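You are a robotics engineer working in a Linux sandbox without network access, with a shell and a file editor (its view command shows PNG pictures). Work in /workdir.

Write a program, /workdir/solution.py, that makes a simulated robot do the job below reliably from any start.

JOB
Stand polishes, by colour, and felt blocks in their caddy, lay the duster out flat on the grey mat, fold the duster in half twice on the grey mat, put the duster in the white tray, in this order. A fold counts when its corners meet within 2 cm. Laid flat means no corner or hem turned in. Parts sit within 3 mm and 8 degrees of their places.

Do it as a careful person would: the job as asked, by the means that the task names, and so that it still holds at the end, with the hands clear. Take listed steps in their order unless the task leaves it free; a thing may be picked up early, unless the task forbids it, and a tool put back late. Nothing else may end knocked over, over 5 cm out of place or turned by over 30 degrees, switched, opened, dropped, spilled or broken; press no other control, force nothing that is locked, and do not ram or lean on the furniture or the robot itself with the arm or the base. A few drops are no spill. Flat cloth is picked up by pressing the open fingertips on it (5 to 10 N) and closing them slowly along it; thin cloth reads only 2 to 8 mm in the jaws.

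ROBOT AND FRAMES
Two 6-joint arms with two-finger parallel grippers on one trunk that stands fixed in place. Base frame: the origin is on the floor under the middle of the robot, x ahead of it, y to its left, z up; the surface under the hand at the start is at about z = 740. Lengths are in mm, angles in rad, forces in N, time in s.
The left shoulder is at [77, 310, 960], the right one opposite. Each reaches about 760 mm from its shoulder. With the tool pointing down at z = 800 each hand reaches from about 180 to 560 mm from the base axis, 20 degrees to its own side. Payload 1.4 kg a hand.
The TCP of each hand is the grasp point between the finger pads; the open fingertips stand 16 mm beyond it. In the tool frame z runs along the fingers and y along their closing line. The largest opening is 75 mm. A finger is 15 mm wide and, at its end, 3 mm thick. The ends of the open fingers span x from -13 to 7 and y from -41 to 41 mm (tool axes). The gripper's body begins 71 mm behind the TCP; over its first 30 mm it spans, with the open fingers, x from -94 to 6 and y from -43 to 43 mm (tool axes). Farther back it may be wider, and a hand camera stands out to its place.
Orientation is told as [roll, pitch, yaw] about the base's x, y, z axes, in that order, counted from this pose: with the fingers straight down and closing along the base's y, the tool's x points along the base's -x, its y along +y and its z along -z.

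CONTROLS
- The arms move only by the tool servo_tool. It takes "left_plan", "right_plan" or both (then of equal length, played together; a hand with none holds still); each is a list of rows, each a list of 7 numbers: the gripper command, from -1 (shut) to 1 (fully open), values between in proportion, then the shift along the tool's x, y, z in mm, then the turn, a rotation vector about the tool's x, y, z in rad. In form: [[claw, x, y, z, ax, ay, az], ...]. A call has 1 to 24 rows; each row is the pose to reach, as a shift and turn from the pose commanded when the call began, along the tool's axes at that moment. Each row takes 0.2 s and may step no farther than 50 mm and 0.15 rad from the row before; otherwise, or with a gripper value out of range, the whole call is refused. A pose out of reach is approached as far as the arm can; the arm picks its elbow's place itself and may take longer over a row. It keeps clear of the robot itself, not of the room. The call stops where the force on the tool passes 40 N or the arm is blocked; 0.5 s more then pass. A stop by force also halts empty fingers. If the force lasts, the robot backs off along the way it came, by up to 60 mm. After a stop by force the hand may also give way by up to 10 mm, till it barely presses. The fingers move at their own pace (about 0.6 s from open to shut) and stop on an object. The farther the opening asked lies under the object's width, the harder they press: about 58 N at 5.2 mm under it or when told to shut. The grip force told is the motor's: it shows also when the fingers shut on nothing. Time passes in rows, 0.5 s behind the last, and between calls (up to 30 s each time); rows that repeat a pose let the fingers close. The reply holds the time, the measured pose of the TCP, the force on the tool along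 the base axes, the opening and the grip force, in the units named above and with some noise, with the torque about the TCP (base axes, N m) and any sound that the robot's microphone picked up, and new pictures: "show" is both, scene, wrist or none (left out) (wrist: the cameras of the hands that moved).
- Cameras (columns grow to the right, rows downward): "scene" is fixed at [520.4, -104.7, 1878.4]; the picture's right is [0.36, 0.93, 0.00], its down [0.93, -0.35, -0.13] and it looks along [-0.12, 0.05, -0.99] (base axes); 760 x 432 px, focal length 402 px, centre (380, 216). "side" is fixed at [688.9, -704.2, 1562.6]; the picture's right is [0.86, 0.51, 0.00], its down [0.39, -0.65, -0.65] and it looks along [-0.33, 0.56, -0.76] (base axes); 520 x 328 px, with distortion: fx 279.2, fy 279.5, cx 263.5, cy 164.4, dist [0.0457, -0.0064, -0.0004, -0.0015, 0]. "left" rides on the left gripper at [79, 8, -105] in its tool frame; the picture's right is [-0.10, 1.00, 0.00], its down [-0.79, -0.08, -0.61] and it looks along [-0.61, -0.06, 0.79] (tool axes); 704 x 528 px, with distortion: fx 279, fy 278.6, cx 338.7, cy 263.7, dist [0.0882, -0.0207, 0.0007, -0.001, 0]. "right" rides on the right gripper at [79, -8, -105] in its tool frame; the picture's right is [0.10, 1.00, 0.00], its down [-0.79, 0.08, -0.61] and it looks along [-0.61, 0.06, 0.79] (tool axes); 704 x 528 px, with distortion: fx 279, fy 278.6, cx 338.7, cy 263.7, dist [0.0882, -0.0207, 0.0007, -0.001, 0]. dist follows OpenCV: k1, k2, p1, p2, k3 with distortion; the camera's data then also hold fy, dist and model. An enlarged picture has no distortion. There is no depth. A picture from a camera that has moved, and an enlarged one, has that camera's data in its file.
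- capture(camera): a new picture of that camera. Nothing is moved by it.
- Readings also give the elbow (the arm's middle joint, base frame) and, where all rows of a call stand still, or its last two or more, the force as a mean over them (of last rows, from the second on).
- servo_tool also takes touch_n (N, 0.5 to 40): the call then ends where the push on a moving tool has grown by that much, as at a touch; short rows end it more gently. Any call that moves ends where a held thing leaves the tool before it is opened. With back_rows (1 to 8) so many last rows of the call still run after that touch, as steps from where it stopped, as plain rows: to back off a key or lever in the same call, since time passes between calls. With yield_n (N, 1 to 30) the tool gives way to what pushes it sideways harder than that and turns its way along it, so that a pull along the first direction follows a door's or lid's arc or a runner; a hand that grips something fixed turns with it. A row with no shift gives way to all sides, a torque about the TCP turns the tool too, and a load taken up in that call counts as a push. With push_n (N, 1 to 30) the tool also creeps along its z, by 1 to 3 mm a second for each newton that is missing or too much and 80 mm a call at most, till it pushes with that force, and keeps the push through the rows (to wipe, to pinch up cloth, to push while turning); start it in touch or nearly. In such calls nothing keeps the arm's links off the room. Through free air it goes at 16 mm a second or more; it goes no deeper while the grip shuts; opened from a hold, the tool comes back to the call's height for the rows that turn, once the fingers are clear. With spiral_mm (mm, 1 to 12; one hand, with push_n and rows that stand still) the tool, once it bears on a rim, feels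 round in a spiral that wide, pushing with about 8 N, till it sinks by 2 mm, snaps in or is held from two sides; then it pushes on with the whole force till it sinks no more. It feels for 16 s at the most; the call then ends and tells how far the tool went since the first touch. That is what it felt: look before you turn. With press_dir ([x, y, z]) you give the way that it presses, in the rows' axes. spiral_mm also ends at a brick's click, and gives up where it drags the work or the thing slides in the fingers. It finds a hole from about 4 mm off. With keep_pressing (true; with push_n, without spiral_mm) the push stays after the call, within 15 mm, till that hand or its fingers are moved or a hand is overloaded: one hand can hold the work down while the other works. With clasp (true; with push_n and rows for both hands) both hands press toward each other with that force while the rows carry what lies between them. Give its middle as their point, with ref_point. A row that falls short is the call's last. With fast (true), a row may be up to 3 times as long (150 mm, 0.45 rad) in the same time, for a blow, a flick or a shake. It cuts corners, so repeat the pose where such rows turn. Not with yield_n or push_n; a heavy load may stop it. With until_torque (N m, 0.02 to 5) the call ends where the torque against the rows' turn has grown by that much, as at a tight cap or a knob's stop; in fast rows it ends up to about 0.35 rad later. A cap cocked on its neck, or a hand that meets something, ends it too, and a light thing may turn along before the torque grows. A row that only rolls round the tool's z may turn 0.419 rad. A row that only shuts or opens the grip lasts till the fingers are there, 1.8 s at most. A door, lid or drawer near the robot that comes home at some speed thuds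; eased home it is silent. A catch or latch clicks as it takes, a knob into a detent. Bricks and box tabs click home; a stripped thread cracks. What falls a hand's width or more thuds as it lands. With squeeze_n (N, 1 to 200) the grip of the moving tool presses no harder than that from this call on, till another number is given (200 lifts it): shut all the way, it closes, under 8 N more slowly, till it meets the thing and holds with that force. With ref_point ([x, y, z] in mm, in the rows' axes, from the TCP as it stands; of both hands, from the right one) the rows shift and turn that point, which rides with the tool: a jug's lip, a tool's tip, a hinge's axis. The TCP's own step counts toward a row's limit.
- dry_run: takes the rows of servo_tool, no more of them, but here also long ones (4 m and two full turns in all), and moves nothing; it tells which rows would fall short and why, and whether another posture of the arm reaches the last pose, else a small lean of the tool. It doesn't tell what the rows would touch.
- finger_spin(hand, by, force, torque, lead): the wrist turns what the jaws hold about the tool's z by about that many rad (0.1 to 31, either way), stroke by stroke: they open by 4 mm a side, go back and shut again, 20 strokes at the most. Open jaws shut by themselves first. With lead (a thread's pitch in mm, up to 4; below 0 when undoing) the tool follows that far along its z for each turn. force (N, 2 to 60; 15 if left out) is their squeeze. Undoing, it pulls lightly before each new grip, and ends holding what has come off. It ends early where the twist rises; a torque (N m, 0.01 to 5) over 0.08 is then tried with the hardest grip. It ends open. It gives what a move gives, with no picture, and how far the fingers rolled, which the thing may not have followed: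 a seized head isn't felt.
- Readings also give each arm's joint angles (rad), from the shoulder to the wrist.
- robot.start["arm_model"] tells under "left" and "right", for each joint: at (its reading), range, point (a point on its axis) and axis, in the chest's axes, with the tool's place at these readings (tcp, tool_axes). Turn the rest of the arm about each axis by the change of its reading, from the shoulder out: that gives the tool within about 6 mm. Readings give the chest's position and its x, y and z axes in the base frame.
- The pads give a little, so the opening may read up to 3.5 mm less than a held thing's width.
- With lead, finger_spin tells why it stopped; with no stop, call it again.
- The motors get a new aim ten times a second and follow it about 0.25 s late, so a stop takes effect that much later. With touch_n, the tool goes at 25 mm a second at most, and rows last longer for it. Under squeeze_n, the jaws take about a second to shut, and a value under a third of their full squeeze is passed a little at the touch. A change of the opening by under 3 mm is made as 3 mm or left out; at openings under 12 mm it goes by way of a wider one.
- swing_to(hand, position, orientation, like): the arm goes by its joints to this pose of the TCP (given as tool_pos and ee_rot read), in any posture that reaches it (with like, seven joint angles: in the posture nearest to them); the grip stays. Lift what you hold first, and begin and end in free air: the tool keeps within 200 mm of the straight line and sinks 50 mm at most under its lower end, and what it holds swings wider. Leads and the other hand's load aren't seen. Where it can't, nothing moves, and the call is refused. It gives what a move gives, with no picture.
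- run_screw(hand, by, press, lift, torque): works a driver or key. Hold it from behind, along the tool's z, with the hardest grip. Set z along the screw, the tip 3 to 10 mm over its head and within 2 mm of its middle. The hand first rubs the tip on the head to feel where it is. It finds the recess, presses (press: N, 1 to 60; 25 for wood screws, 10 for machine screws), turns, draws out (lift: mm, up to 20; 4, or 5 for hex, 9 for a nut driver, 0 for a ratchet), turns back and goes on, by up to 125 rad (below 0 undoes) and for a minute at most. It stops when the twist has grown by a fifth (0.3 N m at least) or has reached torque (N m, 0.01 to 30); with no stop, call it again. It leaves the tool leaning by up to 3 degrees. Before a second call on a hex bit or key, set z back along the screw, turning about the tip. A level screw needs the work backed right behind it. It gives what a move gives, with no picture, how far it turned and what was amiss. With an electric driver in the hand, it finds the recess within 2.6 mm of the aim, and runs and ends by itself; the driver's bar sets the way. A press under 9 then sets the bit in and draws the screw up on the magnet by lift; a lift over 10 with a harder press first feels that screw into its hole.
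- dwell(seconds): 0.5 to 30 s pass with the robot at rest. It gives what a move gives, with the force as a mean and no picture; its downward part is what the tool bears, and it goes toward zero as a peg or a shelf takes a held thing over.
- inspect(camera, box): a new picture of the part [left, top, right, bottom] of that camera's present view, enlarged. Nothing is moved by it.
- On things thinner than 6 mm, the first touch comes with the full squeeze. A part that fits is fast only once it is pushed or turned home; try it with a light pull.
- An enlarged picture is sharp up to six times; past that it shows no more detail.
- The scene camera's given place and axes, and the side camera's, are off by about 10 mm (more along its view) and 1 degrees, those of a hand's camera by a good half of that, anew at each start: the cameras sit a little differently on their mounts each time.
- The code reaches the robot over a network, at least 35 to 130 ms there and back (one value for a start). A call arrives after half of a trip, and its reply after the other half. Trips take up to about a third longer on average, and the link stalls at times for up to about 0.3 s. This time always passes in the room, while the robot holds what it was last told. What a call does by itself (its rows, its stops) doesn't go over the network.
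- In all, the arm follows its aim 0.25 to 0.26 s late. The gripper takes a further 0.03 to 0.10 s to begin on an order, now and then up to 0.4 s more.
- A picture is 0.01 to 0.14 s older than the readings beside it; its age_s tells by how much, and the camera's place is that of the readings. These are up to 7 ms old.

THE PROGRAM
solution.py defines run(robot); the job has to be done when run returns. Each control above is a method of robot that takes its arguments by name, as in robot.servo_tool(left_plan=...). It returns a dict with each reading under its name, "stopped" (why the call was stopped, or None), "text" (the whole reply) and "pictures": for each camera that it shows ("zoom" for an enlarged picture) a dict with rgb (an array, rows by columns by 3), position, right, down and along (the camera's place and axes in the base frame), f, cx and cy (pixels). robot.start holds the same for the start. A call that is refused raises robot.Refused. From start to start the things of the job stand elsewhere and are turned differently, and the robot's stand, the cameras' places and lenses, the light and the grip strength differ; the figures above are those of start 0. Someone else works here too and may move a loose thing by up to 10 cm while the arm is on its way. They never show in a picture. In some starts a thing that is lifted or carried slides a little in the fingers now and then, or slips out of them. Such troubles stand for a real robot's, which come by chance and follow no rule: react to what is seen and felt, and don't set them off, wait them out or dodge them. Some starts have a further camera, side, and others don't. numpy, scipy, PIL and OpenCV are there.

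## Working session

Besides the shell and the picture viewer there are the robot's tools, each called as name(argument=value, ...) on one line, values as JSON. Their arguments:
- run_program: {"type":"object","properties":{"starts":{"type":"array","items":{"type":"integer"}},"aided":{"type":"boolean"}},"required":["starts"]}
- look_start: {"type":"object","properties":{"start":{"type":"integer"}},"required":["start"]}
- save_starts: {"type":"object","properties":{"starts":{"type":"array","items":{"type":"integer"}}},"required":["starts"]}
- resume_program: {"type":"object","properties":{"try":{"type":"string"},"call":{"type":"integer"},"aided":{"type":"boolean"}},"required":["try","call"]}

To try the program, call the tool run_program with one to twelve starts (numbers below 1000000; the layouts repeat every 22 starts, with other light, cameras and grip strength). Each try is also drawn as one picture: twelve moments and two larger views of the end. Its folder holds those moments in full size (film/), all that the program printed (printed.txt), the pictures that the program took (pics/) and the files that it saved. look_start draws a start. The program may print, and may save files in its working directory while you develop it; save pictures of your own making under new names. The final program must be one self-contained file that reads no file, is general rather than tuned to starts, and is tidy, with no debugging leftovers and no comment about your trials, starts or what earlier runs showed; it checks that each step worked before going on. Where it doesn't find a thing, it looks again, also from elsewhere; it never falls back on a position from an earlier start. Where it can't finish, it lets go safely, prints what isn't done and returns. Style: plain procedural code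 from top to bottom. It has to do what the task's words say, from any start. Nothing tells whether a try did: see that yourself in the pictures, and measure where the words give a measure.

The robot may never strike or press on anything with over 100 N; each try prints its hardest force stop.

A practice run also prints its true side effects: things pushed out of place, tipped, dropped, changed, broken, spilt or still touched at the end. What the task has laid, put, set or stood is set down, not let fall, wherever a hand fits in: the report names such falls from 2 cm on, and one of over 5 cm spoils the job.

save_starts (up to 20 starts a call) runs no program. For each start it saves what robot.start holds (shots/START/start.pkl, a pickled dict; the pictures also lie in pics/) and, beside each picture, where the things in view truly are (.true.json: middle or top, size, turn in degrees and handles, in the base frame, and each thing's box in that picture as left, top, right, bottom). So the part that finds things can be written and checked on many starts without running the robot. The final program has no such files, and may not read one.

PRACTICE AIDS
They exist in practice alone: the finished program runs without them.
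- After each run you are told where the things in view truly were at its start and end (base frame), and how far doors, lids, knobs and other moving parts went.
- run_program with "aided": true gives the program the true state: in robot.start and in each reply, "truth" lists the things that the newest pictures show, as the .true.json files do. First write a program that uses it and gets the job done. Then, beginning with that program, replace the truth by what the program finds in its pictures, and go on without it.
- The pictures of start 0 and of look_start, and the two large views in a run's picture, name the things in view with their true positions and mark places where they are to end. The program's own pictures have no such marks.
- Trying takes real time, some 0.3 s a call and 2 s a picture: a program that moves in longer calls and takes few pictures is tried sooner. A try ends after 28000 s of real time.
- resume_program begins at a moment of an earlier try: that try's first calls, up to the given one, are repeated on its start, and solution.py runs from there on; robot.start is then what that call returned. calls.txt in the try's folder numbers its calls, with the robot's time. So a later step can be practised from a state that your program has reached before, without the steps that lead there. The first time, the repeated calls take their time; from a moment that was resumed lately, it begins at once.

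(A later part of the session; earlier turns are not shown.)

```bash
cd /workdir; cat solution.py; cat dev/queue* 2>/dev/null; ls dev dev/src; wc -l dev/src/*.py dev/*.py
```

```text
import sys,os; sys.path.insert(0,'/workdir/dev')
from e2 import *
def run(robot):
    p=pop();load(robot,'/workdir/runs/047_start%d/turned.pkl'%p['s'])
    fold2d(**p)
dev:
__pycache__
an.py
build.py
calfit.py
core.py
devutil.py
e2.py
exp.py
fr.py
kin.py
last.sh
matfit.py
mont.py
multi.sh
push.py
q
show.sh
showr.sh
snaps.py
src
t1.py

dev/src:
00_head.py
10_geometry.py
20_arm.py
30_motion.py
33_clearance.py
35_touch.py
40_camera.py
50_calibration.py
70_duster_vision.py
75_duster_handling.py
80_folding.py
    40 dev/src/00_head.py
    81 dev/src/10_geometry.py
   117 dev/src/20_arm.py
   115 dev/src/30_motion.py
    64 dev/src/33_clearance.py
    22 dev/src/35_touch.py
   146 dev/src/40_camera.py
   153 dev/src/50_calibration.py
    71 dev/src/70_duster_vision.py
   133 dev/src/75_duster_handling.py
    68 dev/src/80_folding.py
    17 dev/an.py
     3 dev/build.py
    38 dev/calfit.py
  1008 dev/core.py
    49 dev/devutil.py
   150 dev/e2.py
   347 dev/exp.py
    12 dev/fr.py
    51 dev/kin.py
    76 dev/matfit.py
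    11 dev/mont.py
     3 dev/push.py
     4 dev/snaps.py
     8 dev/t1.py
  2787 total
```

```bash
cd /workdir/dev; cat e2.py
```

```text
from exp import *
def sliding_paths(hand,spots):
    for swing in (0,.4,-.4,.8,-.8,1.2,-1.2):
        path=[]
        for p in spots:
            tools=(tip_pose(at(p,CLOTH_Z+1),bearing_to(hand,p)-SIDE[hand]*swing,t) for t in (.55,.65,.45,.72,.35,.25))
            path.append(next((T for T in tools if workable(hand,[T],0)),None))
            if path[-1] is None: break
        else: yield swing,path
def plan_turn(d,along=120,across=50,ex=-15):
    m=STATE['mat'][:2,3];c=d['corners']
    u=unit(c[2]+c[3]-c[0]-c[1]);n=np.array([u[1],-u[0]]);total=-heading(u)
    goal=np.array([m[0]+ex,np.clip(55,m[1]-70,m[1]+70)]);best=None
    P={}
    for h in HANDS:
        r=SIDE[h]*(u*along-n*across)
        P[h]=list(sliding_paths(h,[d['middle']+(goal-d['middle'])*[min(1,s*2.5),s**3]+rot(UP*total*s)[:2,:2]@r for s in np.linspace(0,1,9)]))
    opts=[(min(min(gap_between_arms({'left':a[k],'right':b[k]},0) for k in (6,8)),70)-12*(abs(sa)+abs(sb)),sa,sb,a,b) for sa,a in P['left'] for sb,b in P['right']]
    return max(opts,key=lambda o:o[0]) if opts else [len(P[h]) for h in HANDS]
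def turn3(force=5,**k):
    d=see_duster();sc,sa,sb,a,b=plan_turn(d,**k);log('turn',round(sc),sa,sb);P={'left':a,'right':b}
    hover({h:P[h][0] for h in HANDS},0);press_down({h:P[h][0] for h in HANDS},force)
    follow({h:[pressing(h,T,force) for T in P[h][1:]] for h in HANDS},10)
    move({h:[P[h][-1],shifted(P[h][-1],UP*30)] for h in HANDS},8);park(*HANDS);msnap('turned');log('T',errs());log(cloth_text(see_duster()))
def tipxy(h,tilt=.62): return apply(where(h),tip_point(tilt))[:2]
def rollof(h): 
    y=where(h)[:3,1];return np.degrees(y[2]*np.sign(y[0]))
def mirror(p,a,b):
    n=unit(b-a)[::-1]*[1,-1];return p-2*((p-a)@n)*n
REC=[]
def ptrial2(op=44,force=6,opl=50,ins=18,insl=20,rate=4.5,final=False,tilt=.62,endx=-110,level=False,bias={'left':0,'right':0}):
    m=STATE['mat'][:2,3];d=see_duster();c=d['corners'];c0=corners()[:,:2]
    tr=unit(c[1]-c[0]);across=np.array([-tr[1],tr[0]]);mids={'right':c[:2].mean(0),'left':.6*c[:2].mean(0)+.4*c[2:].mean(0)}
    G={};P={};O={'left':opl,'right':op};S={}
    for h,side in (('right',d['sides'][0]),('left',d['sides'][2])):
        inw=-SIDE[h]*across;st=S[h]=side[np.abs((side-mids[h])@tr-bias[h]).argmin()]+inw*(ins if h=='right' else insl)
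        G[h]=best_tilt(h,at(st,744),heading(inw),tilt,O[h],.5,.76)
    set_jaws(O);travel({h:raised(h,shifted(G[h],at(SIDE[h]*across*40,0)),900) for h in HANDS});travel({h:raised(h,shifted(G[h],at(SIDE[h]*across*10,0)),830) for h in HANDS})
    press_down(G,force)
    r0=[rollof(h) for h in HANDS]
    if level:
        for _ in range(2):
            play({h:[leaned(ARMS[h]['command'],apply(read_pose(h),[0,0,16]),tr,-np.radians(rollof(h)))] for h in HANDS})
    r1=[rollof(h) for h in HANDS];t0={h:tipxy(h) for h in HANDS};w0=[width(h) for h in HANDS]
    for h in HANDS: set_jaws({h:0},int(op/rate))
    t1={h:tipxy(h) for h in HANDS};r2=[rollof(h) for h in HANDS]
    v=scene_view(d['outline'].min(0)-25,d['outline'].max(0)+25);c1=tb()
    far=np.argsort(-c0[:,0]);B=[i for i in far if i in (0,1)];T=[i for i in far if i in (2,3)]
    g=(c1-c0)@tr
    pe=[c1[X[0]]-mirror(c1[X[1]],t1['left'],t1['right']) for X in (B,T)]
    txt='PT W %.1f %.1f roll %s %s tip0 %s tip1 %s gB %s gT %s pred %s'%(width('left'),width('right'),np.array(r0),np.array(r1),np.array([(t0[h]-S[h])@tr for h in HANDS]),np.array([(t1[h]-S[h])@tr for h in HANDS]),g[B].round(),g[T].round(),np.round(pe).astype(int).tolist())
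    rec=dict(view=v,before=d,c0=c0,c1=c1,t0=t0,t1=t1,S=S,r=[r0,r1,r2],w=[w0,[width(h) for h in HANDS]],tools={h:where(h) for h in HANDS},B=B,T=T,m=m,tr=tr);REC.append(rec)
    ok=2.3<width('right')<6.5 and width('left')>1.5
    if ok and (final==1 or final==2 and np.abs(pe).max()<8):
        for h in HANDS: P[h]=fold_path(h,S[h],S[h]+[m[0]+endx-d['middle'][0],0],heading(-SIDE[h]*across),tilt,tr)
        move({h:[shifted(G[h],UP*15)] for h in HANDS},10);move(P,15);rec['down']=tb();let_go(*HANDS);final=True
    else:
        final=False;set_jaws({h:O[h]+6 for h in HANDS},8);move({h:[shifted(G[h],UP*40)] for h in HANDS},10)
    move({h:[shifted(where(h),at(SIDE[h]*across*60,20))] for h in HANDS});park(*HANDS)
    e=rec['end']=tb();rec['final']=final
    log(txt,'B-T',np.round([e[B[0]]-e[T[0]],e[B[1]]-e[T[1]]]).astype(int).tolist())
    if final: msnap('fold2');log('F2 down',I([rec['down'][X[0]]-rec['down'][X[1]] for X in (B,T)]),'got',np.round([e[X[0]]-e[X[1]] for X in (B,T)]).astype(int).tolist(),'max %.1f'%max(np.linalg.norm(a-b) for a in e for b in e));save('fold2')
    pickle.dump(REC,open('rec.pkl','wb'))
    return final
def bulge(side):
    return (side[len(side)*2//5:len(side)*3//5].mean(0)-side[0])@(unit(side[-1]-side[0])[::-1]*[1,-1])
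def plan1(cloth,way,far=50,inset=8,wish=.55):
    corners,middle=cloth['corners'],STATE['mat'][:2,3]
    ends={'right':corners[:2].mean(0),'left':corners[2:].mean(0)}
    across=unit(ends['left']-ends['right']);trailing=-way*np.array([across[1],-across[0]])
    grips,paths={},{}
    for hand,side in (('right',cloth['sides'][0]),('left',cloth['sides'][2])):
        inward=-SIDE[hand]*across
        start=side[np.argsort(np.abs((side-ends[hand])@trailing))[:7]].mean(0)+inset*inward
        end=start+middle+[far if way>0 else -125,0]-cloth['middle']
        grips[hand]=best_tilt(hand,at(start,CLOTH_Z),heading(inward),wish,36,.4,.76)
        for tilt in (wish,.65,.72,.45):
            paths[hand]=fold_path(hand,start,end,heading(inward),tilt,trailing)
            if paths[hand]: break
    return grips,paths
def fold1c():
    d=see_duster();way=1 if bulge(d['sides'][1])>bulge(d['sides'][3]) else -1
    G,P=plan1(d,way);c0=corners();hover(G,36);press_down(G,7);F=[STATE['reply'][h+'_force'][2] for h in HANDS];t0=[tipxy(h)-apply(G[h],[7,0,16])[:2] for h in HANDS]
    set_jaws({h:0 for h in HANDS},8);tb();g=(corners()-c0)[:,0];move({h:[shifted(G[h],UP*15)] for h in HANDS},10)
    log('W1',way,[width(h) for h in HANDS],'F',F,'tip',np.round(t0).astype(int).tolist(),'g',g.round());move(P,15);let_go(*HANDS);park(*HANDS);msnap('fold1');log('F1',errs())
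    STATE['open']='left' if way>0 else 'right'
def fold2c(op=40,opc=40,force=6,ins=6.5,insc=20,tilt=.62,endx=-110,order='S',share=.3,look=False):
    m=STATE['mat'][:2,3];d=see_duster();c=d['corners'];c0=corners()[:,:2]
    o=STATE['open'];oc=c[:2] if o=='right' else c[:1:-1];cc=c[2:] if o=='right' else c[:2]
    tr=unit(oc[1]-oc[0]);across=np.array([-tr[1],tr[0]])
    G={};P={};S={};O={h:op if h==o else opc for h in HANDS}
    for h,side in (('right',d['sides'][0]),('left',d['sides'][2])):
        mid=oc.mean(0)+(h!=o)*share*(cc.mean(0)-oc.mean(0))
        inw=-SIDE[h]*across;st=S[h]=side[np.argsort(np.abs((side-mid)@tr))[:7]].mean(0)+inw*(ins if h==o else insc)
        G[h]=best_tilt(h,at(st,743 if h==o else 744),heading(inw),tilt,O[h],.5,.76)
        P[h]=fold_path(h,st,st+[m[0]+endx-d['middle'][0],0],heading(inw),tilt,tr)
    set_jaws(O);travel({h:raised(h,shifted(G[h],at(SIDE[h]*across*40,0)),900) for h in HANDS});travel({h:raised(h,shifted(G[h],at(SIDE[h]*across*10,0)),830) for h in HANDS})
    press_down(G,force)
    r0=[rollof(h) for h in HANDS];t0={h:tipxy(h) for h in HANDS}
    for hs in {'S':[HANDS],'O':[[o],[h for h in HANDS if h!=o]],'C':[[h for h in HANDS if h!=o],[o]]}[order]: set_jaws({h:0 for h in hs},9)
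    t1={h:tipxy(h) for h in HANDS};w=[width(h) for h in HANDS]
    v=scene_view(d['outline'].min(0)-25,d['outline'].max(0)+25);c1=tb()
    far=np.argsort(-c0[:,0]);lo=(2,3) if o=='left' else (0,1);B=[i for i in far if i in lo];T=[i for i in far if i not in lo]
    g=(c1-c0)@tr;I=lambda x:np.round(x).astype(int).tolist()
    log('PT0 B-T',I([c0[B[0]]-c0[T[0]],c0[B[1]]-c0[T[1]]]),'W',w,'roll',np.array(r0),'tip0',I([t0[h]-S[h] for h in HANDS]),'tip1',I([(t1[h]-S[h])@tr for h in HANDS]),'gB',I(g[B]),'gT',I(g[T]),'pred',I([c1[X[0]]-mirror(c1[X[1]],t1['left'],t1['right']) for X in (B,T)]))
    rec=dict(view=v,before=d,c0=c0,c1=c1,t0=t0,t1=t1,S=S,w=w,tools={h:where(h) for h in HANDS},B=B,T=T,m=m,tr=tr)
    move({h:[shifted(G[h],UP*15)] for h in HANDS},10)
    if look: zsnap('up',o);STATE['wc']=None;zsnap('upc',[h for h in HANDS if h!=o][0]);STATE['wc']=None
    move(P,15);rec['down']=tb();w=[width(h) for h in HANDS];let_go(*HANDS)
    move({h:[shifted(where(h),at(SIDE[h]*across*60,20))] for h in HANDS});park(*HANDS)
    msnap('fold2');e=rec['end']=corners()[:,:2];pickle.dump(rec,open('rec.pkl','wb'))
    log('F2 down',I([rec['down'][X[0]]-rec['down'][X[1]] for X in (B,T)]),'got',I([e[X[0]]-e[X[1]] for X in (B,T)]),'B-T',I([e[B[0]]-e[T[0]],e[B[1]]-e[T[1]]]),w,'max %.1f'%max(np.linalg.norm(a-b) for a in e for b in e));save('fold2')
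def fold2d(s,op=40,opc=40,force=6,fc=6,ins=6.5,insc=20,tilt=.62,tc=.62,endx=-110,order='S',share=.3,kind='along',bias=3,spread=0,rollin=0,look=True):
    m=STATE['mat'][:2,3];d=see_duster();c=d['corners'];c0=corners()[:,:2]
    o=STATE['open'];k=[h for h in HANDS if h!=o][0];oc=c[:2] if o=='right' else c[:1:-1];cc=c[2:] if o=='right' else c[:2]
    tr=unit(oc[1]-oc[0]);across=np.array([-tr[1],tr[0]])
    G={};G1={};P={};S={};O={o:op,k:opc};F={o:force,k:fc}
    for h,side in (('right',d['sides'][0]),('left',d['sides'][2])):
        mid=oc.mean(0)+(h!=o)*share*(cc.mean(0)-oc.mean(0))+tr*bias
        inw=-SIDE[h]*across;st=S[h]=side[np.argsort(np.abs((side-mid)@tr))[:7]].mean(0)+inw*(ins if h==o else insc)
        en=st+[m[0]+endx-d['middle'][0],0]
        if h==k and kind=='across':
            c_=at(st-inw*opc/2,744.3);G[h]=leaned(best_tilt(h,c_,heading(tr),tc,opc,.2,.76),c_,inw,-.02);G1[h]=shifted(G[h],at(inw*(opc/2-1),0))
            P[h]=fold_path(h,st-inw*spread,en-inw*spread,heading(tr),.3,tr)
            P[h]=[leaned(T,apply(T,[0,0,16]),inw,rollin*min(1,(i+1)/3)) for i,T in enumerate(P[h])]
        else:
            t=tilt if h==o else tc
            G[h]=G1[h]=best_tilt(h,at(st,743 if h==o else 744),heading(inw),t,O[h],.3,.76)
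            P[h]=fold_path(h,st-inw*spread*(h==k),en-inw*spread*(h==k),heading(inw),t,tr)
    log('gap',round(gap_between_arms(G,40)),[round(gap_between_arms({h:P[h][i] for h in HANDS},0)) for i in (3,9)])
    set_jaws(O);travel({h:raised(h,shifted(G[h],at(SIDE[h]*across*40,0)),900) for h in HANDS});travel({h:raised(h,shifted(G[h],at(SIDE[h]*across*10,0)),830) for h in HANDS})
    press_down(G,force)
    if fc!=force: follow({k:[pressing(k,G[k],fc)]},8)
    for hs in {'S':[HANDS],'O':[[o],[k]],'C':[[k],[o]]}[order]:
        n=int(max(O[h] for h in hs)/4.5);u=np.r_[np.linspace(0,1,n+1)[1:],1]
        play({h:[blend(pressing(h,G[h],F[h]),pressing(h,G1[h],F[h]),x) for x in u] for h in hs},{h:O[h]*(1-u) for h in hs})
    t1={h:tipxy(h) for h in HANDS};w=[width(h) for h in HANDS];c1=tb()
    far=np.argsort(-c0[:,0]);lo=(2,3) if o=='left' else (0,1);B=[i for i in far if i in lo];T=[i for i in far if i not in lo]
    g=(c1-c0)@tr;I=lambda x:np.round(x).astype(int).tolist()
    log('PT W',w,'gB',I(g[B]),'gT',I(g[T]),'pred',I([c1[X[0]]-mirror(c1[X[1]],t1['left'],t1['right']) for X in (B,T)]))
    move({h:[shifted(G1[h],UP*15)] for h in HANDS},10)
    if look: zsnap('upc',k);STATE['wc']=None
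    move({h:P[h][:4] for h in HANDS},15);tb();z=corners()[:,2]
    if look: zsnap('hang',k);STATE['wc']=None
    move({h:P[h][4:] for h in HANDS},15);w=[width(h) for h in HANDS]
    if look: zsnap('down',k);STATE['wc']=None
    let_go(*HANDS)
    move({h:[shifted(where(h),at(SIDE[h]*across*60,20))] for h in HANDS});park(*HANDS)
    msnap('fold2');e=corners()[:,:2]
    log('F2 hang',I([z[X[0]]-z[X[1]] for X in (B,T)]),'got',I([e[X[0]]-e[X[1]] for X in (B,T)]),w,'max %.1f'%max(np.linalg.norm(a-b) for a in e for b in e));save('fold2')
```

```bash
cd /workdir/dev; cat src/00_head.py src/10_geometry.py src/20_arm.py src/30_motion.py src/33_clearance.py src/35_touch.py
```

```text
"""Stand the polishes and felt blocks in their caddy, lay the duster out on the
mat, fold it twice and put it in the tray.

All places are kept in a frame tied to the grey mat. The scene camera and both
arms are first calibrated against the mat's edges and grid; every later step is
aimed from fresh pictures and checked in pictures afterwards.
"""
import itertools
import re

import cv2
import numpy as np
from scipy.ndimage import gaussian_filter, map_coordinates
from scipy.optimize import least_squares
from scipy.spatial.transform import Rotation

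HANDS = ("left", "right")
SIDE = {"left": 1, "right": -1}
BENCH_Z = 740.0
MAT_Z = 742.0
MAT_HALF = 190.0
GRID_PITCH = 40.0
FULL_OPENING = 75.0
TIP_REACH = 16.0
UP = np.array([0.0, 0.0, 1.0])
SMALL_STEP = np.array([12.0, 12.0, 12.0, 0.05, 0.05, 0.05])

STATE = {}
ARMS = {}


class Unfinished(Exception):
    """A step of the job could not be done."""


# Outlines of the hand in its tool frame, with a margin; a finger's y counts from its pad.
FINGER_HULL = [(x, y, z) for z, xs, ys in ((19, (-8, 8), (-3, 6)), (-72, (-42, 12), (-3, 32))) for x in xs for y in ys]
PALM_HULL = list(itertools.product((-60, 10), (-62, 62), (-66, -100)))


# ---------------------------------------------------------------- geometry

def unit(v):
    return np.asarray(v, float) / np.linalg.norm(v)


def rot(vector):
    return cv2.Rodrigues(np.asarray(vector, float))[0]


def rot_vector(matrix):
    return Rotation.from_matrix(matrix).as_rotvec()


def pose(matrix=np.eye(3), place=(0, 0, 0)):
    out = np.eye(4)
    out[:3, :3], out[:3, 3] = matrix, place
    return out


def inverse(frame):
    return pose(frame[:3, :3].T, -frame[:3, :3].T @ frame[:3, 3])


def apply(frame, points):
    return np.asarray(points, float) @ frame[:3, :3].T + frame[:3, 3]


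def shifted(frame, shift):
    return pose(frame[:3, :3], frame[:3, 3] + shift)


def nudged(frame, step):
    """The frame shifted by step[:3] and turned about its origin by step[3:]."""
    return pose(rot(step[3:]) @ frame[:3, :3], frame[:3, 3] + step[:3])


def gap(start, end):
    """The step that nudges one frame into another."""
    return np.r_[end[:3, 3] - start[:3, 3], rot_vector(end[:3, :3] @ start[:3, :3].T)]


def blend(start, end, share):
    return nudged(start, gap(start, end) * share)


def wrapped(angle, period=2 * np.pi):
    return (angle + period / 2) % period - period / 2


def heading(v):
    return np.arctan2(v[1], v[0])


def direction(angle):
    return np.array([np.cos(angle), np.sin(angle)])


def at(xy, z):
    return np.array([xy[0], xy[1], z], float)


def flat_pose(xy, z, yaw):
    return pose(rot(UP * yaw), at(xy, z))


def tool_pose(place, yaw=0.0, tilt=0.0, roll=0.0):
    """Fingers down, closing across the heading yaw, their tips swung ahead by tilt."""
    turn = rot(UP * yaw) @ rot([0, -tilt, 0]) @ rot([roll, 0, 0])
    return pose(turn @ np.diag([-1.0, 1.0, -1.0]), place)


def yaw_of(tool):
    return heading(tool[:3, 1]) - np.pi / 2


def squared_up(matrix):
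    u, _, v = np.linalg.svd(matrix)
    return u @ v


# ---------------------------------------------------------------- arm model

JOINTS = [0, 1, 3, 4, 5, 6]
# Expected size of each error of an arm: joint zeros, sag under the arm's own
# weight, place and lean of its foot, and place and turn of the tool on it.
ERROR_SCALE = np.r_[[0.04] * 6, 0.001, 0.004, 0.006, [20.0] * 3, [0.012] * 3, [3.0] * 3, [0.012] * 3]


def set_up_arm(hand):
    start = STATE["reply"]
    model = start["arm_model"][hand]
    chest = pose(squared_up(np.array(start["chest axes"]).T), start["chest position"])
    arm = ARMS[hand] = {
        "zero": np.array(model["at"])[JOINTS],
        "range": np.array(model["range"])[JOINTS],
        "points": apply(chest, np.array(model["point"])[JOINTS]),
        "axes": np.array([chest[:3, :3] @ unit(model["axis"][j]) for j in JOINTS]),
        "tool": chest @ pose(squared_up(np.array(model["tool_axes"]).T), model["tcp"]),
        "errors": np.zeros(len(ERROR_SCALE)),
        "sightings": [],
        "opening": FULL_OPENING,
    }
    arm["command"] = read_pose(hand)
    arm["told_mount"] = inverse(arm["command"]) @ camera_pose(start["pictures"][hand])
    arm["mount"] = arm["told_mount"]


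def chain(hand, q):
    """Tool pose, joint points and joint axes of the ideal arm."""
    arm = ARMS[hand]
    turn, shift = np.eye(3), np.zeros(3)
    points, axes = np.empty((6, 3)), np.empty((6, 3))
    for j, angle in enumerate(q - arm["zero"]):
        points[j], axes[j] = turn @ arm["points"][j] + shift, turn @ arm["axes"][j]
        turn = turn @ rot(arm["axes"][j] * angle)
        shift = points[j] - turn @ arm["points"][j]
    return pose(turn, shift) @ arm["tool"], points, axes


def weight_torques(hand, q):
    """Rough torques (N m) of the arm's own weight on its three pitch joints."""
    tool, points, axes = chain(hand, q)
    middles = np.array([points[1:3].mean(0), points[2:4].mean(0), apply(tool, [-45, 0, -135])])
    moments = [np.cross(middles[j - 1:] - points[j], -UP * 0.00981) @ axes[j] for j in (1, 2, 3)]
    return np.array([m @ np.array([1.4, 1.0, 1.5])[j:] for j, m in enumerate(moments)])


def true_pose(hand, q, errors=None, torques=None):
    """Where the tool really is when the joints read q."""
    e = ARMS[hand]["errors"] if errors is None else errors
    torques = weight_torques(hand, q) if torques is None else torques
    tool = chain(hand, q + e[:6] + np.r_[0, e[6:9] * torques, 0, 0])[0]
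    foot = pose(place=ARMS[hand]["points"][0])
    return nudged(foot, e[9:15]) @ inverse(foot) @ tool @ pose(rot(e[18:21]), e[15:18])


def ideal_joints(hand, goal, q):
    """Joint angles of the ideal arm for a pose, and whether they reach it."""
    low, high = ARMS[hand]["range"].T
    last = np.inf
    for _ in range(30):
        tool, points, axes = chain(hand, q)
        miss = gap(tool, goal) * [1, 1, 1, 200, 200, 200]
        size = np.linalg.norm(miss)
        if size < 0.05 or abs(last - size) < 0.002 * size:
            break
        last = size
        jacobian = np.vstack([np.cross(axes, tool[:3, 3] - points).T, 200 * axes.T])
        step = np.linalg.solve(jacobian.T @ jacobian + 16 * np.eye(6), jacobian.T @ miss)
        q = np.clip(q + step * min(1, 0.5 / np.abs(step).max()), low, high)
    return q, size < 0.3


def first_guess(hand, goal):
    arm = ARMS[hand]
    bearing = heading(apply(goal, [-45, 0, -160]) - arm["points"][0])
    home = heading(arm["points"][3] - arm["points"][0])
    swivel = arm["zero"][0] + (bearing - home) * arm["axes"][0, 2]
    twist = np.clip(wrapped(yaw_of(goal) - bearing) * arm["axes"][5, 2], -1.9, 1.9)
    return np.array([swivel, 0.7, 1.6, 0.7, np.pi / 2, twist])


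def joints_for(hand, goal, q=None):
    """Joint readings that truly put the tool at goal, and whether it is in reach."""
    q, reached = ideal_joints(hand, goal, first_guess(hand, goal) if q is None else q)
    for _ in range(3):
        aim = chain(hand, q)[0] @ inverse(true_pose(hand, q)) @ goal
        q, reached = ideal_joints(hand, aim, q)
    return q, reached


def joint_margin(hand, q):
    """Distance (rad) to the nearest joint stop or to the stretched elbow."""
    low, high = ARMS[hand]["range"].T
    return min((q - low).min(), (high - q).min(), q[2] - 0.42)


def read_joints(hand):
    reply = STATE["reply"]
    q = np.array(reply[hand + "_joint angles"])[JOINTS]
    tool = chain(hand, q)[0]
    place = 0.3 * tool[:3, 3] + 0.7 * np.array(reply[hand + "_tool_pos"])
    return ideal_joints(hand, pose(tool[:3, :3], place), q)[0]


def read_pose(hand):
    return chain(hand, read_joints(hand))[0]


def where(hand):
    return true_pose(hand, read_joints(hand))


def width(hand):
    return STATE["reply"][hand + "_gripper_width"]


# ---------------------------------------------------------------- motion

def play(aims, openings=None, **options):
    """Send rows of reading-frame poses, 24 to a call; tell why they stopped, if so.

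    A stop only because a held thing shifted or left is passed over: what the
    fingers hold is judged from their opening and from pictures.
    """
    count, first = len(next(iter(aims.values()))), 0
    while first < count:
        if max(rows_between(ARMS[hand]["command"], frames[first], 47) for hand, frames in aims.items()) > 1:
            follow({hand: [frames[first]] for hand, frames in aims.items()}, 20)
        plans, last = {}, min(first + 24, count) - 1
        for hand, frames in aims.items():
            arm = ARMS[hand]
            jaws = openings[hand] if openings else [arm["opening"]] * count
            steps = [inverse(arm["command"]) @ frame for frame in frames[first:last + 1]]
            plans[hand + "_plan"] = [
                [float(np.clip(2 * jaw / FULL_OPENING - 1, -1, 1)), *step[:3, 3].round(3).tolist(),
                 *rot_vector(step[:3, :3]).round(5).tolist()] for jaw, step in zip(jaws[first:], steps)]
        reply = STATE["reply"] = STATE["robot"].servo_tool(**plans, **options)
        stop = reply["stopped"]
        row = re.search(r"row (\d+)", stop or "")
        last = min(last, first + int(row.group(1)) - 1) if row else last
        for hand, frames in aims.items():
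            fell_short = re.search(hand + r" hand out of reach.*row %d\b" % (last - first + 1), reply["text"])
            astray = np.linalg.norm(gap(read_pose(hand), frames[last]) * [1, 1, 1, 120, 120, 120]) > 60
            ARMS[hand]["command"] = read_pose(hand) if stop or fell_short or astray else frames[last]
            if openings:
                ARMS[hand]["opening"] = openings[hand][last]
        if stop and "left the tool" not in stop:
            return stop
        first = last + 1
    return None


def rows_between(start, end, speed):
    step = gap(start, end)
    return max(np.linalg.norm(step[:3]) / speed, np.linalg.norm(step[3:]) / (0.045 + speed * 0.002))


def follow(paths, speed=30.0, **options):
    """Run through reading-frame poses at about speed mm a row, easing in and out."""
    paths = {hand: [ARMS[hand]["command"], *frames] for hand, frames in paths.items()}
    legs = np.max([[rows_between(a, b, speed) for a, b in zip(frames, frames[1:])]
                   for frames in paths.values()], axis=0) + 1e-6
    marks = np.r_[0, np.cumsum(legs)]
    rows = int(np.ceil(marks[-1] + 1.4))
    pace = np.minimum(1, np.minimum(np.arange(rows) + 1, rows - np.arange(rows)) / 2.5)
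    places = np.interp(np.cumsum(pace) / pace.sum() * marks[-1], marks, np.arange(len(marks)))
    spots = [(min(int(p), len(legs) - 1), p - min(int(p), len(legs) - 1)) for p in places]
    return play({hand: [blend(frames[i], frames[i + 1], share) for i, share in spots]
                 for hand, frames in paths.items()}, **options)


def reading_for(hand, goal):
    """The pose to command so that the tool truly comes to goal."""
    q = joints_for(hand, goal)[0]
    return chain(hand, q)[0] @ inverse(true_pose(hand, q)) @ goal


def move(paths, speed=30.0, **options):
    """Move one hand or both in straight lines through true poses."""
    return follow({hand: [reading_for(hand, goal) for goal in goals]
                   for hand, goals in paths.items()}, speed, **options)


def travel(goals, speed=40.0):
    """Move through free air by the joints, never lower than the lower end."""
    paths = {}
    for hand, goal in goals.items():
        start, end = read_joints(hand), joints_for(hand, goal)[0]
        frames = [chain(hand, start + (end - start) * share)[0] for share in np.linspace(0, 1, 9)]
        floor = min(frames[0][2, 3], frames[-1][2, 3])
        paths[hand] = [shifted(frame, UP * max(0, floor - frame[2, 3])) for frame in frames[1:]]
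    return follow(paths, speed)


def settle(aims, within=0.8, tries=5):
    """Work against the joints' friction until the readings meet the aims."""
    for _ in range(tries):
        misses = {hand: gap(read_pose(hand), aim) for hand, aim in aims.items()}
        misses = {hand: miss for hand, miss in misses.items()
                  if np.linalg.norm(miss * [1, 1, 0.6, 60, 60, 60]) > within}
        if not misses or play({hand: [nudged(ARMS[hand]["command"], np.clip(miss, -SMALL_STEP, SMALL_STEP))]
                               for hand, miss in misses.items()}):
            return


def set_jaws(openings, rows=1, **options):
    """Bring the fingers to these openings over so many rows, the tools at rest."""
    ramps = {hand: [*np.linspace(ARMS[hand]["opening"], opening, rows + 1)[1:], opening]
             for hand, opening in openings.items()}
    return play({hand: [ARMS[hand]["command"]] * (rows + 1) for hand in openings}, ramps, **options)


def park(*hands):
    """Fold arms back beside the robot's plate, out of the scene camera's way."""
    rises = {hand: where(hand) for hand in hands if where(hand)[2, 3] < 925}
    if rises:
        travel({hand: raised(hand, tool, 935) for hand, tool in rises.items()})
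    travel({hand: true_pose(hand, np.array([-SIDE[hand] * 1.2, -0.3, 2.0, 1.3, np.pi / 2, 0])) for hand in hands})


def raised(hand, tool, height):
    """The pose straight above, drawn toward the shoulder as far as reach demands."""
    inward = at(unit(ARMS[hand]["points"][0, :2] - tool[:2, 3]), 0)
    for back in range(0, 200, 15):
        goal = shifted(tool, UP * (height - tool[2, 3]) + inward * back)
        q, reached = joints_for(hand, goal)
        if reached and joint_margin(hand, q) > 0.02:
            break
    return goal


# ---------------------------------------------------------------- clearance

def block(place, yaw, half, top, radius=0.0, bottom=BENCH_Z):
    """An upright obstacle: a rectangle, grown by a radius."""
    return {"frame": flat_pose(place, 0, yaw), "half": np.array(half), "radius": radius, "bottom": bottom, "top": top}


def hand_spheres(hand, opening):
    """The hand as balls (x, y, z, radius) in its tool frame."""
    finger = [(0, 2, 10, 7), (-6, 4, -4, 8), (-20, 5, -8, 7), (-4, 8, -22, 11), (-34, 8, -22, 9), (-5, 12, -42, 13),
              (-32, 12, -42, 13), (-58, 12, -42, 13), (-6, 13, -58, 15), (-45, 13, -58, 15), (-83, 13, -58, 15)]
    balls = [(x, side * (opening / 2 + y), z, r) for x, y, z, r in finger for side in (1, -1)]
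    balls += [(x, y, -80, 17) for x in (-80, -45, -10) for y in (-30, 0, 30)]
    balls += [(-45, 0, -115, 34), (-45, 0, -175, 42), (5, 0, -122, 14), (40, 0, -122, 14),
              (86, 8 * SIDE[hand], -118, 24)]
    return np.array(balls, float)


def room(balls, tool, obstacles):
    """The least gap between balls that ride on a tool and some obstacles."""
    centres, least = apply(tool, balls[:, :3]), np.inf
    for thing in obstacles:
        local = np.abs(apply(inverse(thing["frame"]), centres)[:, :2]) - thing["half"]
        aside = np.linalg.norm(np.maximum(local, 0), axis=1) + np.minimum(local.max(1), 0) - thing["radius"]
        above = np.maximum(thing["bottom"] - centres[:, 2], centres[:, 2] - thing["top"])
        gaps = np.hypot(np.maximum(aside, 0), np.maximum(above, 0)) + np.minimum(np.maximum(aside, above), 0)
        least = min(least, (gaps - balls[:, 3]).min())
    return least


def fixtures():
    """The robot's own trunk and shoulders, and the walls beyond the bench's left and far edges."""
    middle = STATE["mat"][:2, 3]
    return [block((0, 0), 0, (175, 420), 895), block((0, 0), 0, (125, 370), 1050),
            block(middle + [0, 750], 0, (900, 100), 2000), block(middle + [460, 0], 0, (100, 900), 2000)]


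def in_reach(hand, tool, margin=0.04):
    q, reached = joints_for(hand, tool)
    return reached and joint_margin(hand, q) > margin


def workable(hand, tools, opening):
    """Whether a hand reaches all these poses and stays clear of what stands about."""
    obstacles = fixtures() + STATE.get("standing", [])
    return all(room(hand_spheres(hand, opening), tool, obstacles) > 10 and in_reach(hand, tool) for tool in tools)


def arm_spheres(hand, tool, opening):
    """A hand and its forearm as balls (x, y, z, radius) in the room."""
    balls, points = hand_spheres(hand, opening), chain(hand, joints_for(hand, tool)[0])[1]
    forearm = [[*points[3] + (points[2] - points[3]) * share, 48] for share in np.linspace(0, 1, 8)]
    return np.vstack([np.c_[apply(tool, balls[:, :3]), balls[:, 3]], forearm])


def gap_between_arms(tools, opening):
    a, b = (arm_spheres(hand, tools[hand], opening) for hand in HANDS)
    return (np.linalg.norm(a[:, None, :3] - b[None, :, :3], axis=2) - a[:, None, 3] - b[None, :, 3]).min()


def bearing_to(hand, place):
    return heading(np.asarray(place)[:2] - ARMS[hand]["points"][0, :2])


JOINT_STIFFNESS = np.array([75.0, 75.0, 80.0, 10.0, 10.0, 10.0])


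def tip_point(tilt):
    """The lowest point of the fingertips, in the tool frame."""
    return np.array([7 * np.clip(tilt / 0.1, -1, 1), 0, TIP_REACH])


def tip_pose(place, yaw, tilt):
    """The tool pose that puts the lowest point of the fingertips at a place."""
    tool = tool_pose([0, 0, 0], yaw, tilt)
    return shifted(tool, place - apply(tool, tip_point(tilt)))


def pressing(hand, goal, force):
    """The pose to command so that the soft arm, resting at goal, presses down with a force."""
    q = joints_for(hand, goal)[0]
    tool, points, axes = chain(hand, q)
    torques = np.cross(axes, apply(tool, [0, 0, TIP_REACH]) - points) @ (-UP * force / 1000)
    return chain(hand, q + torques / JOINT_STIFFNESS)[0]
```

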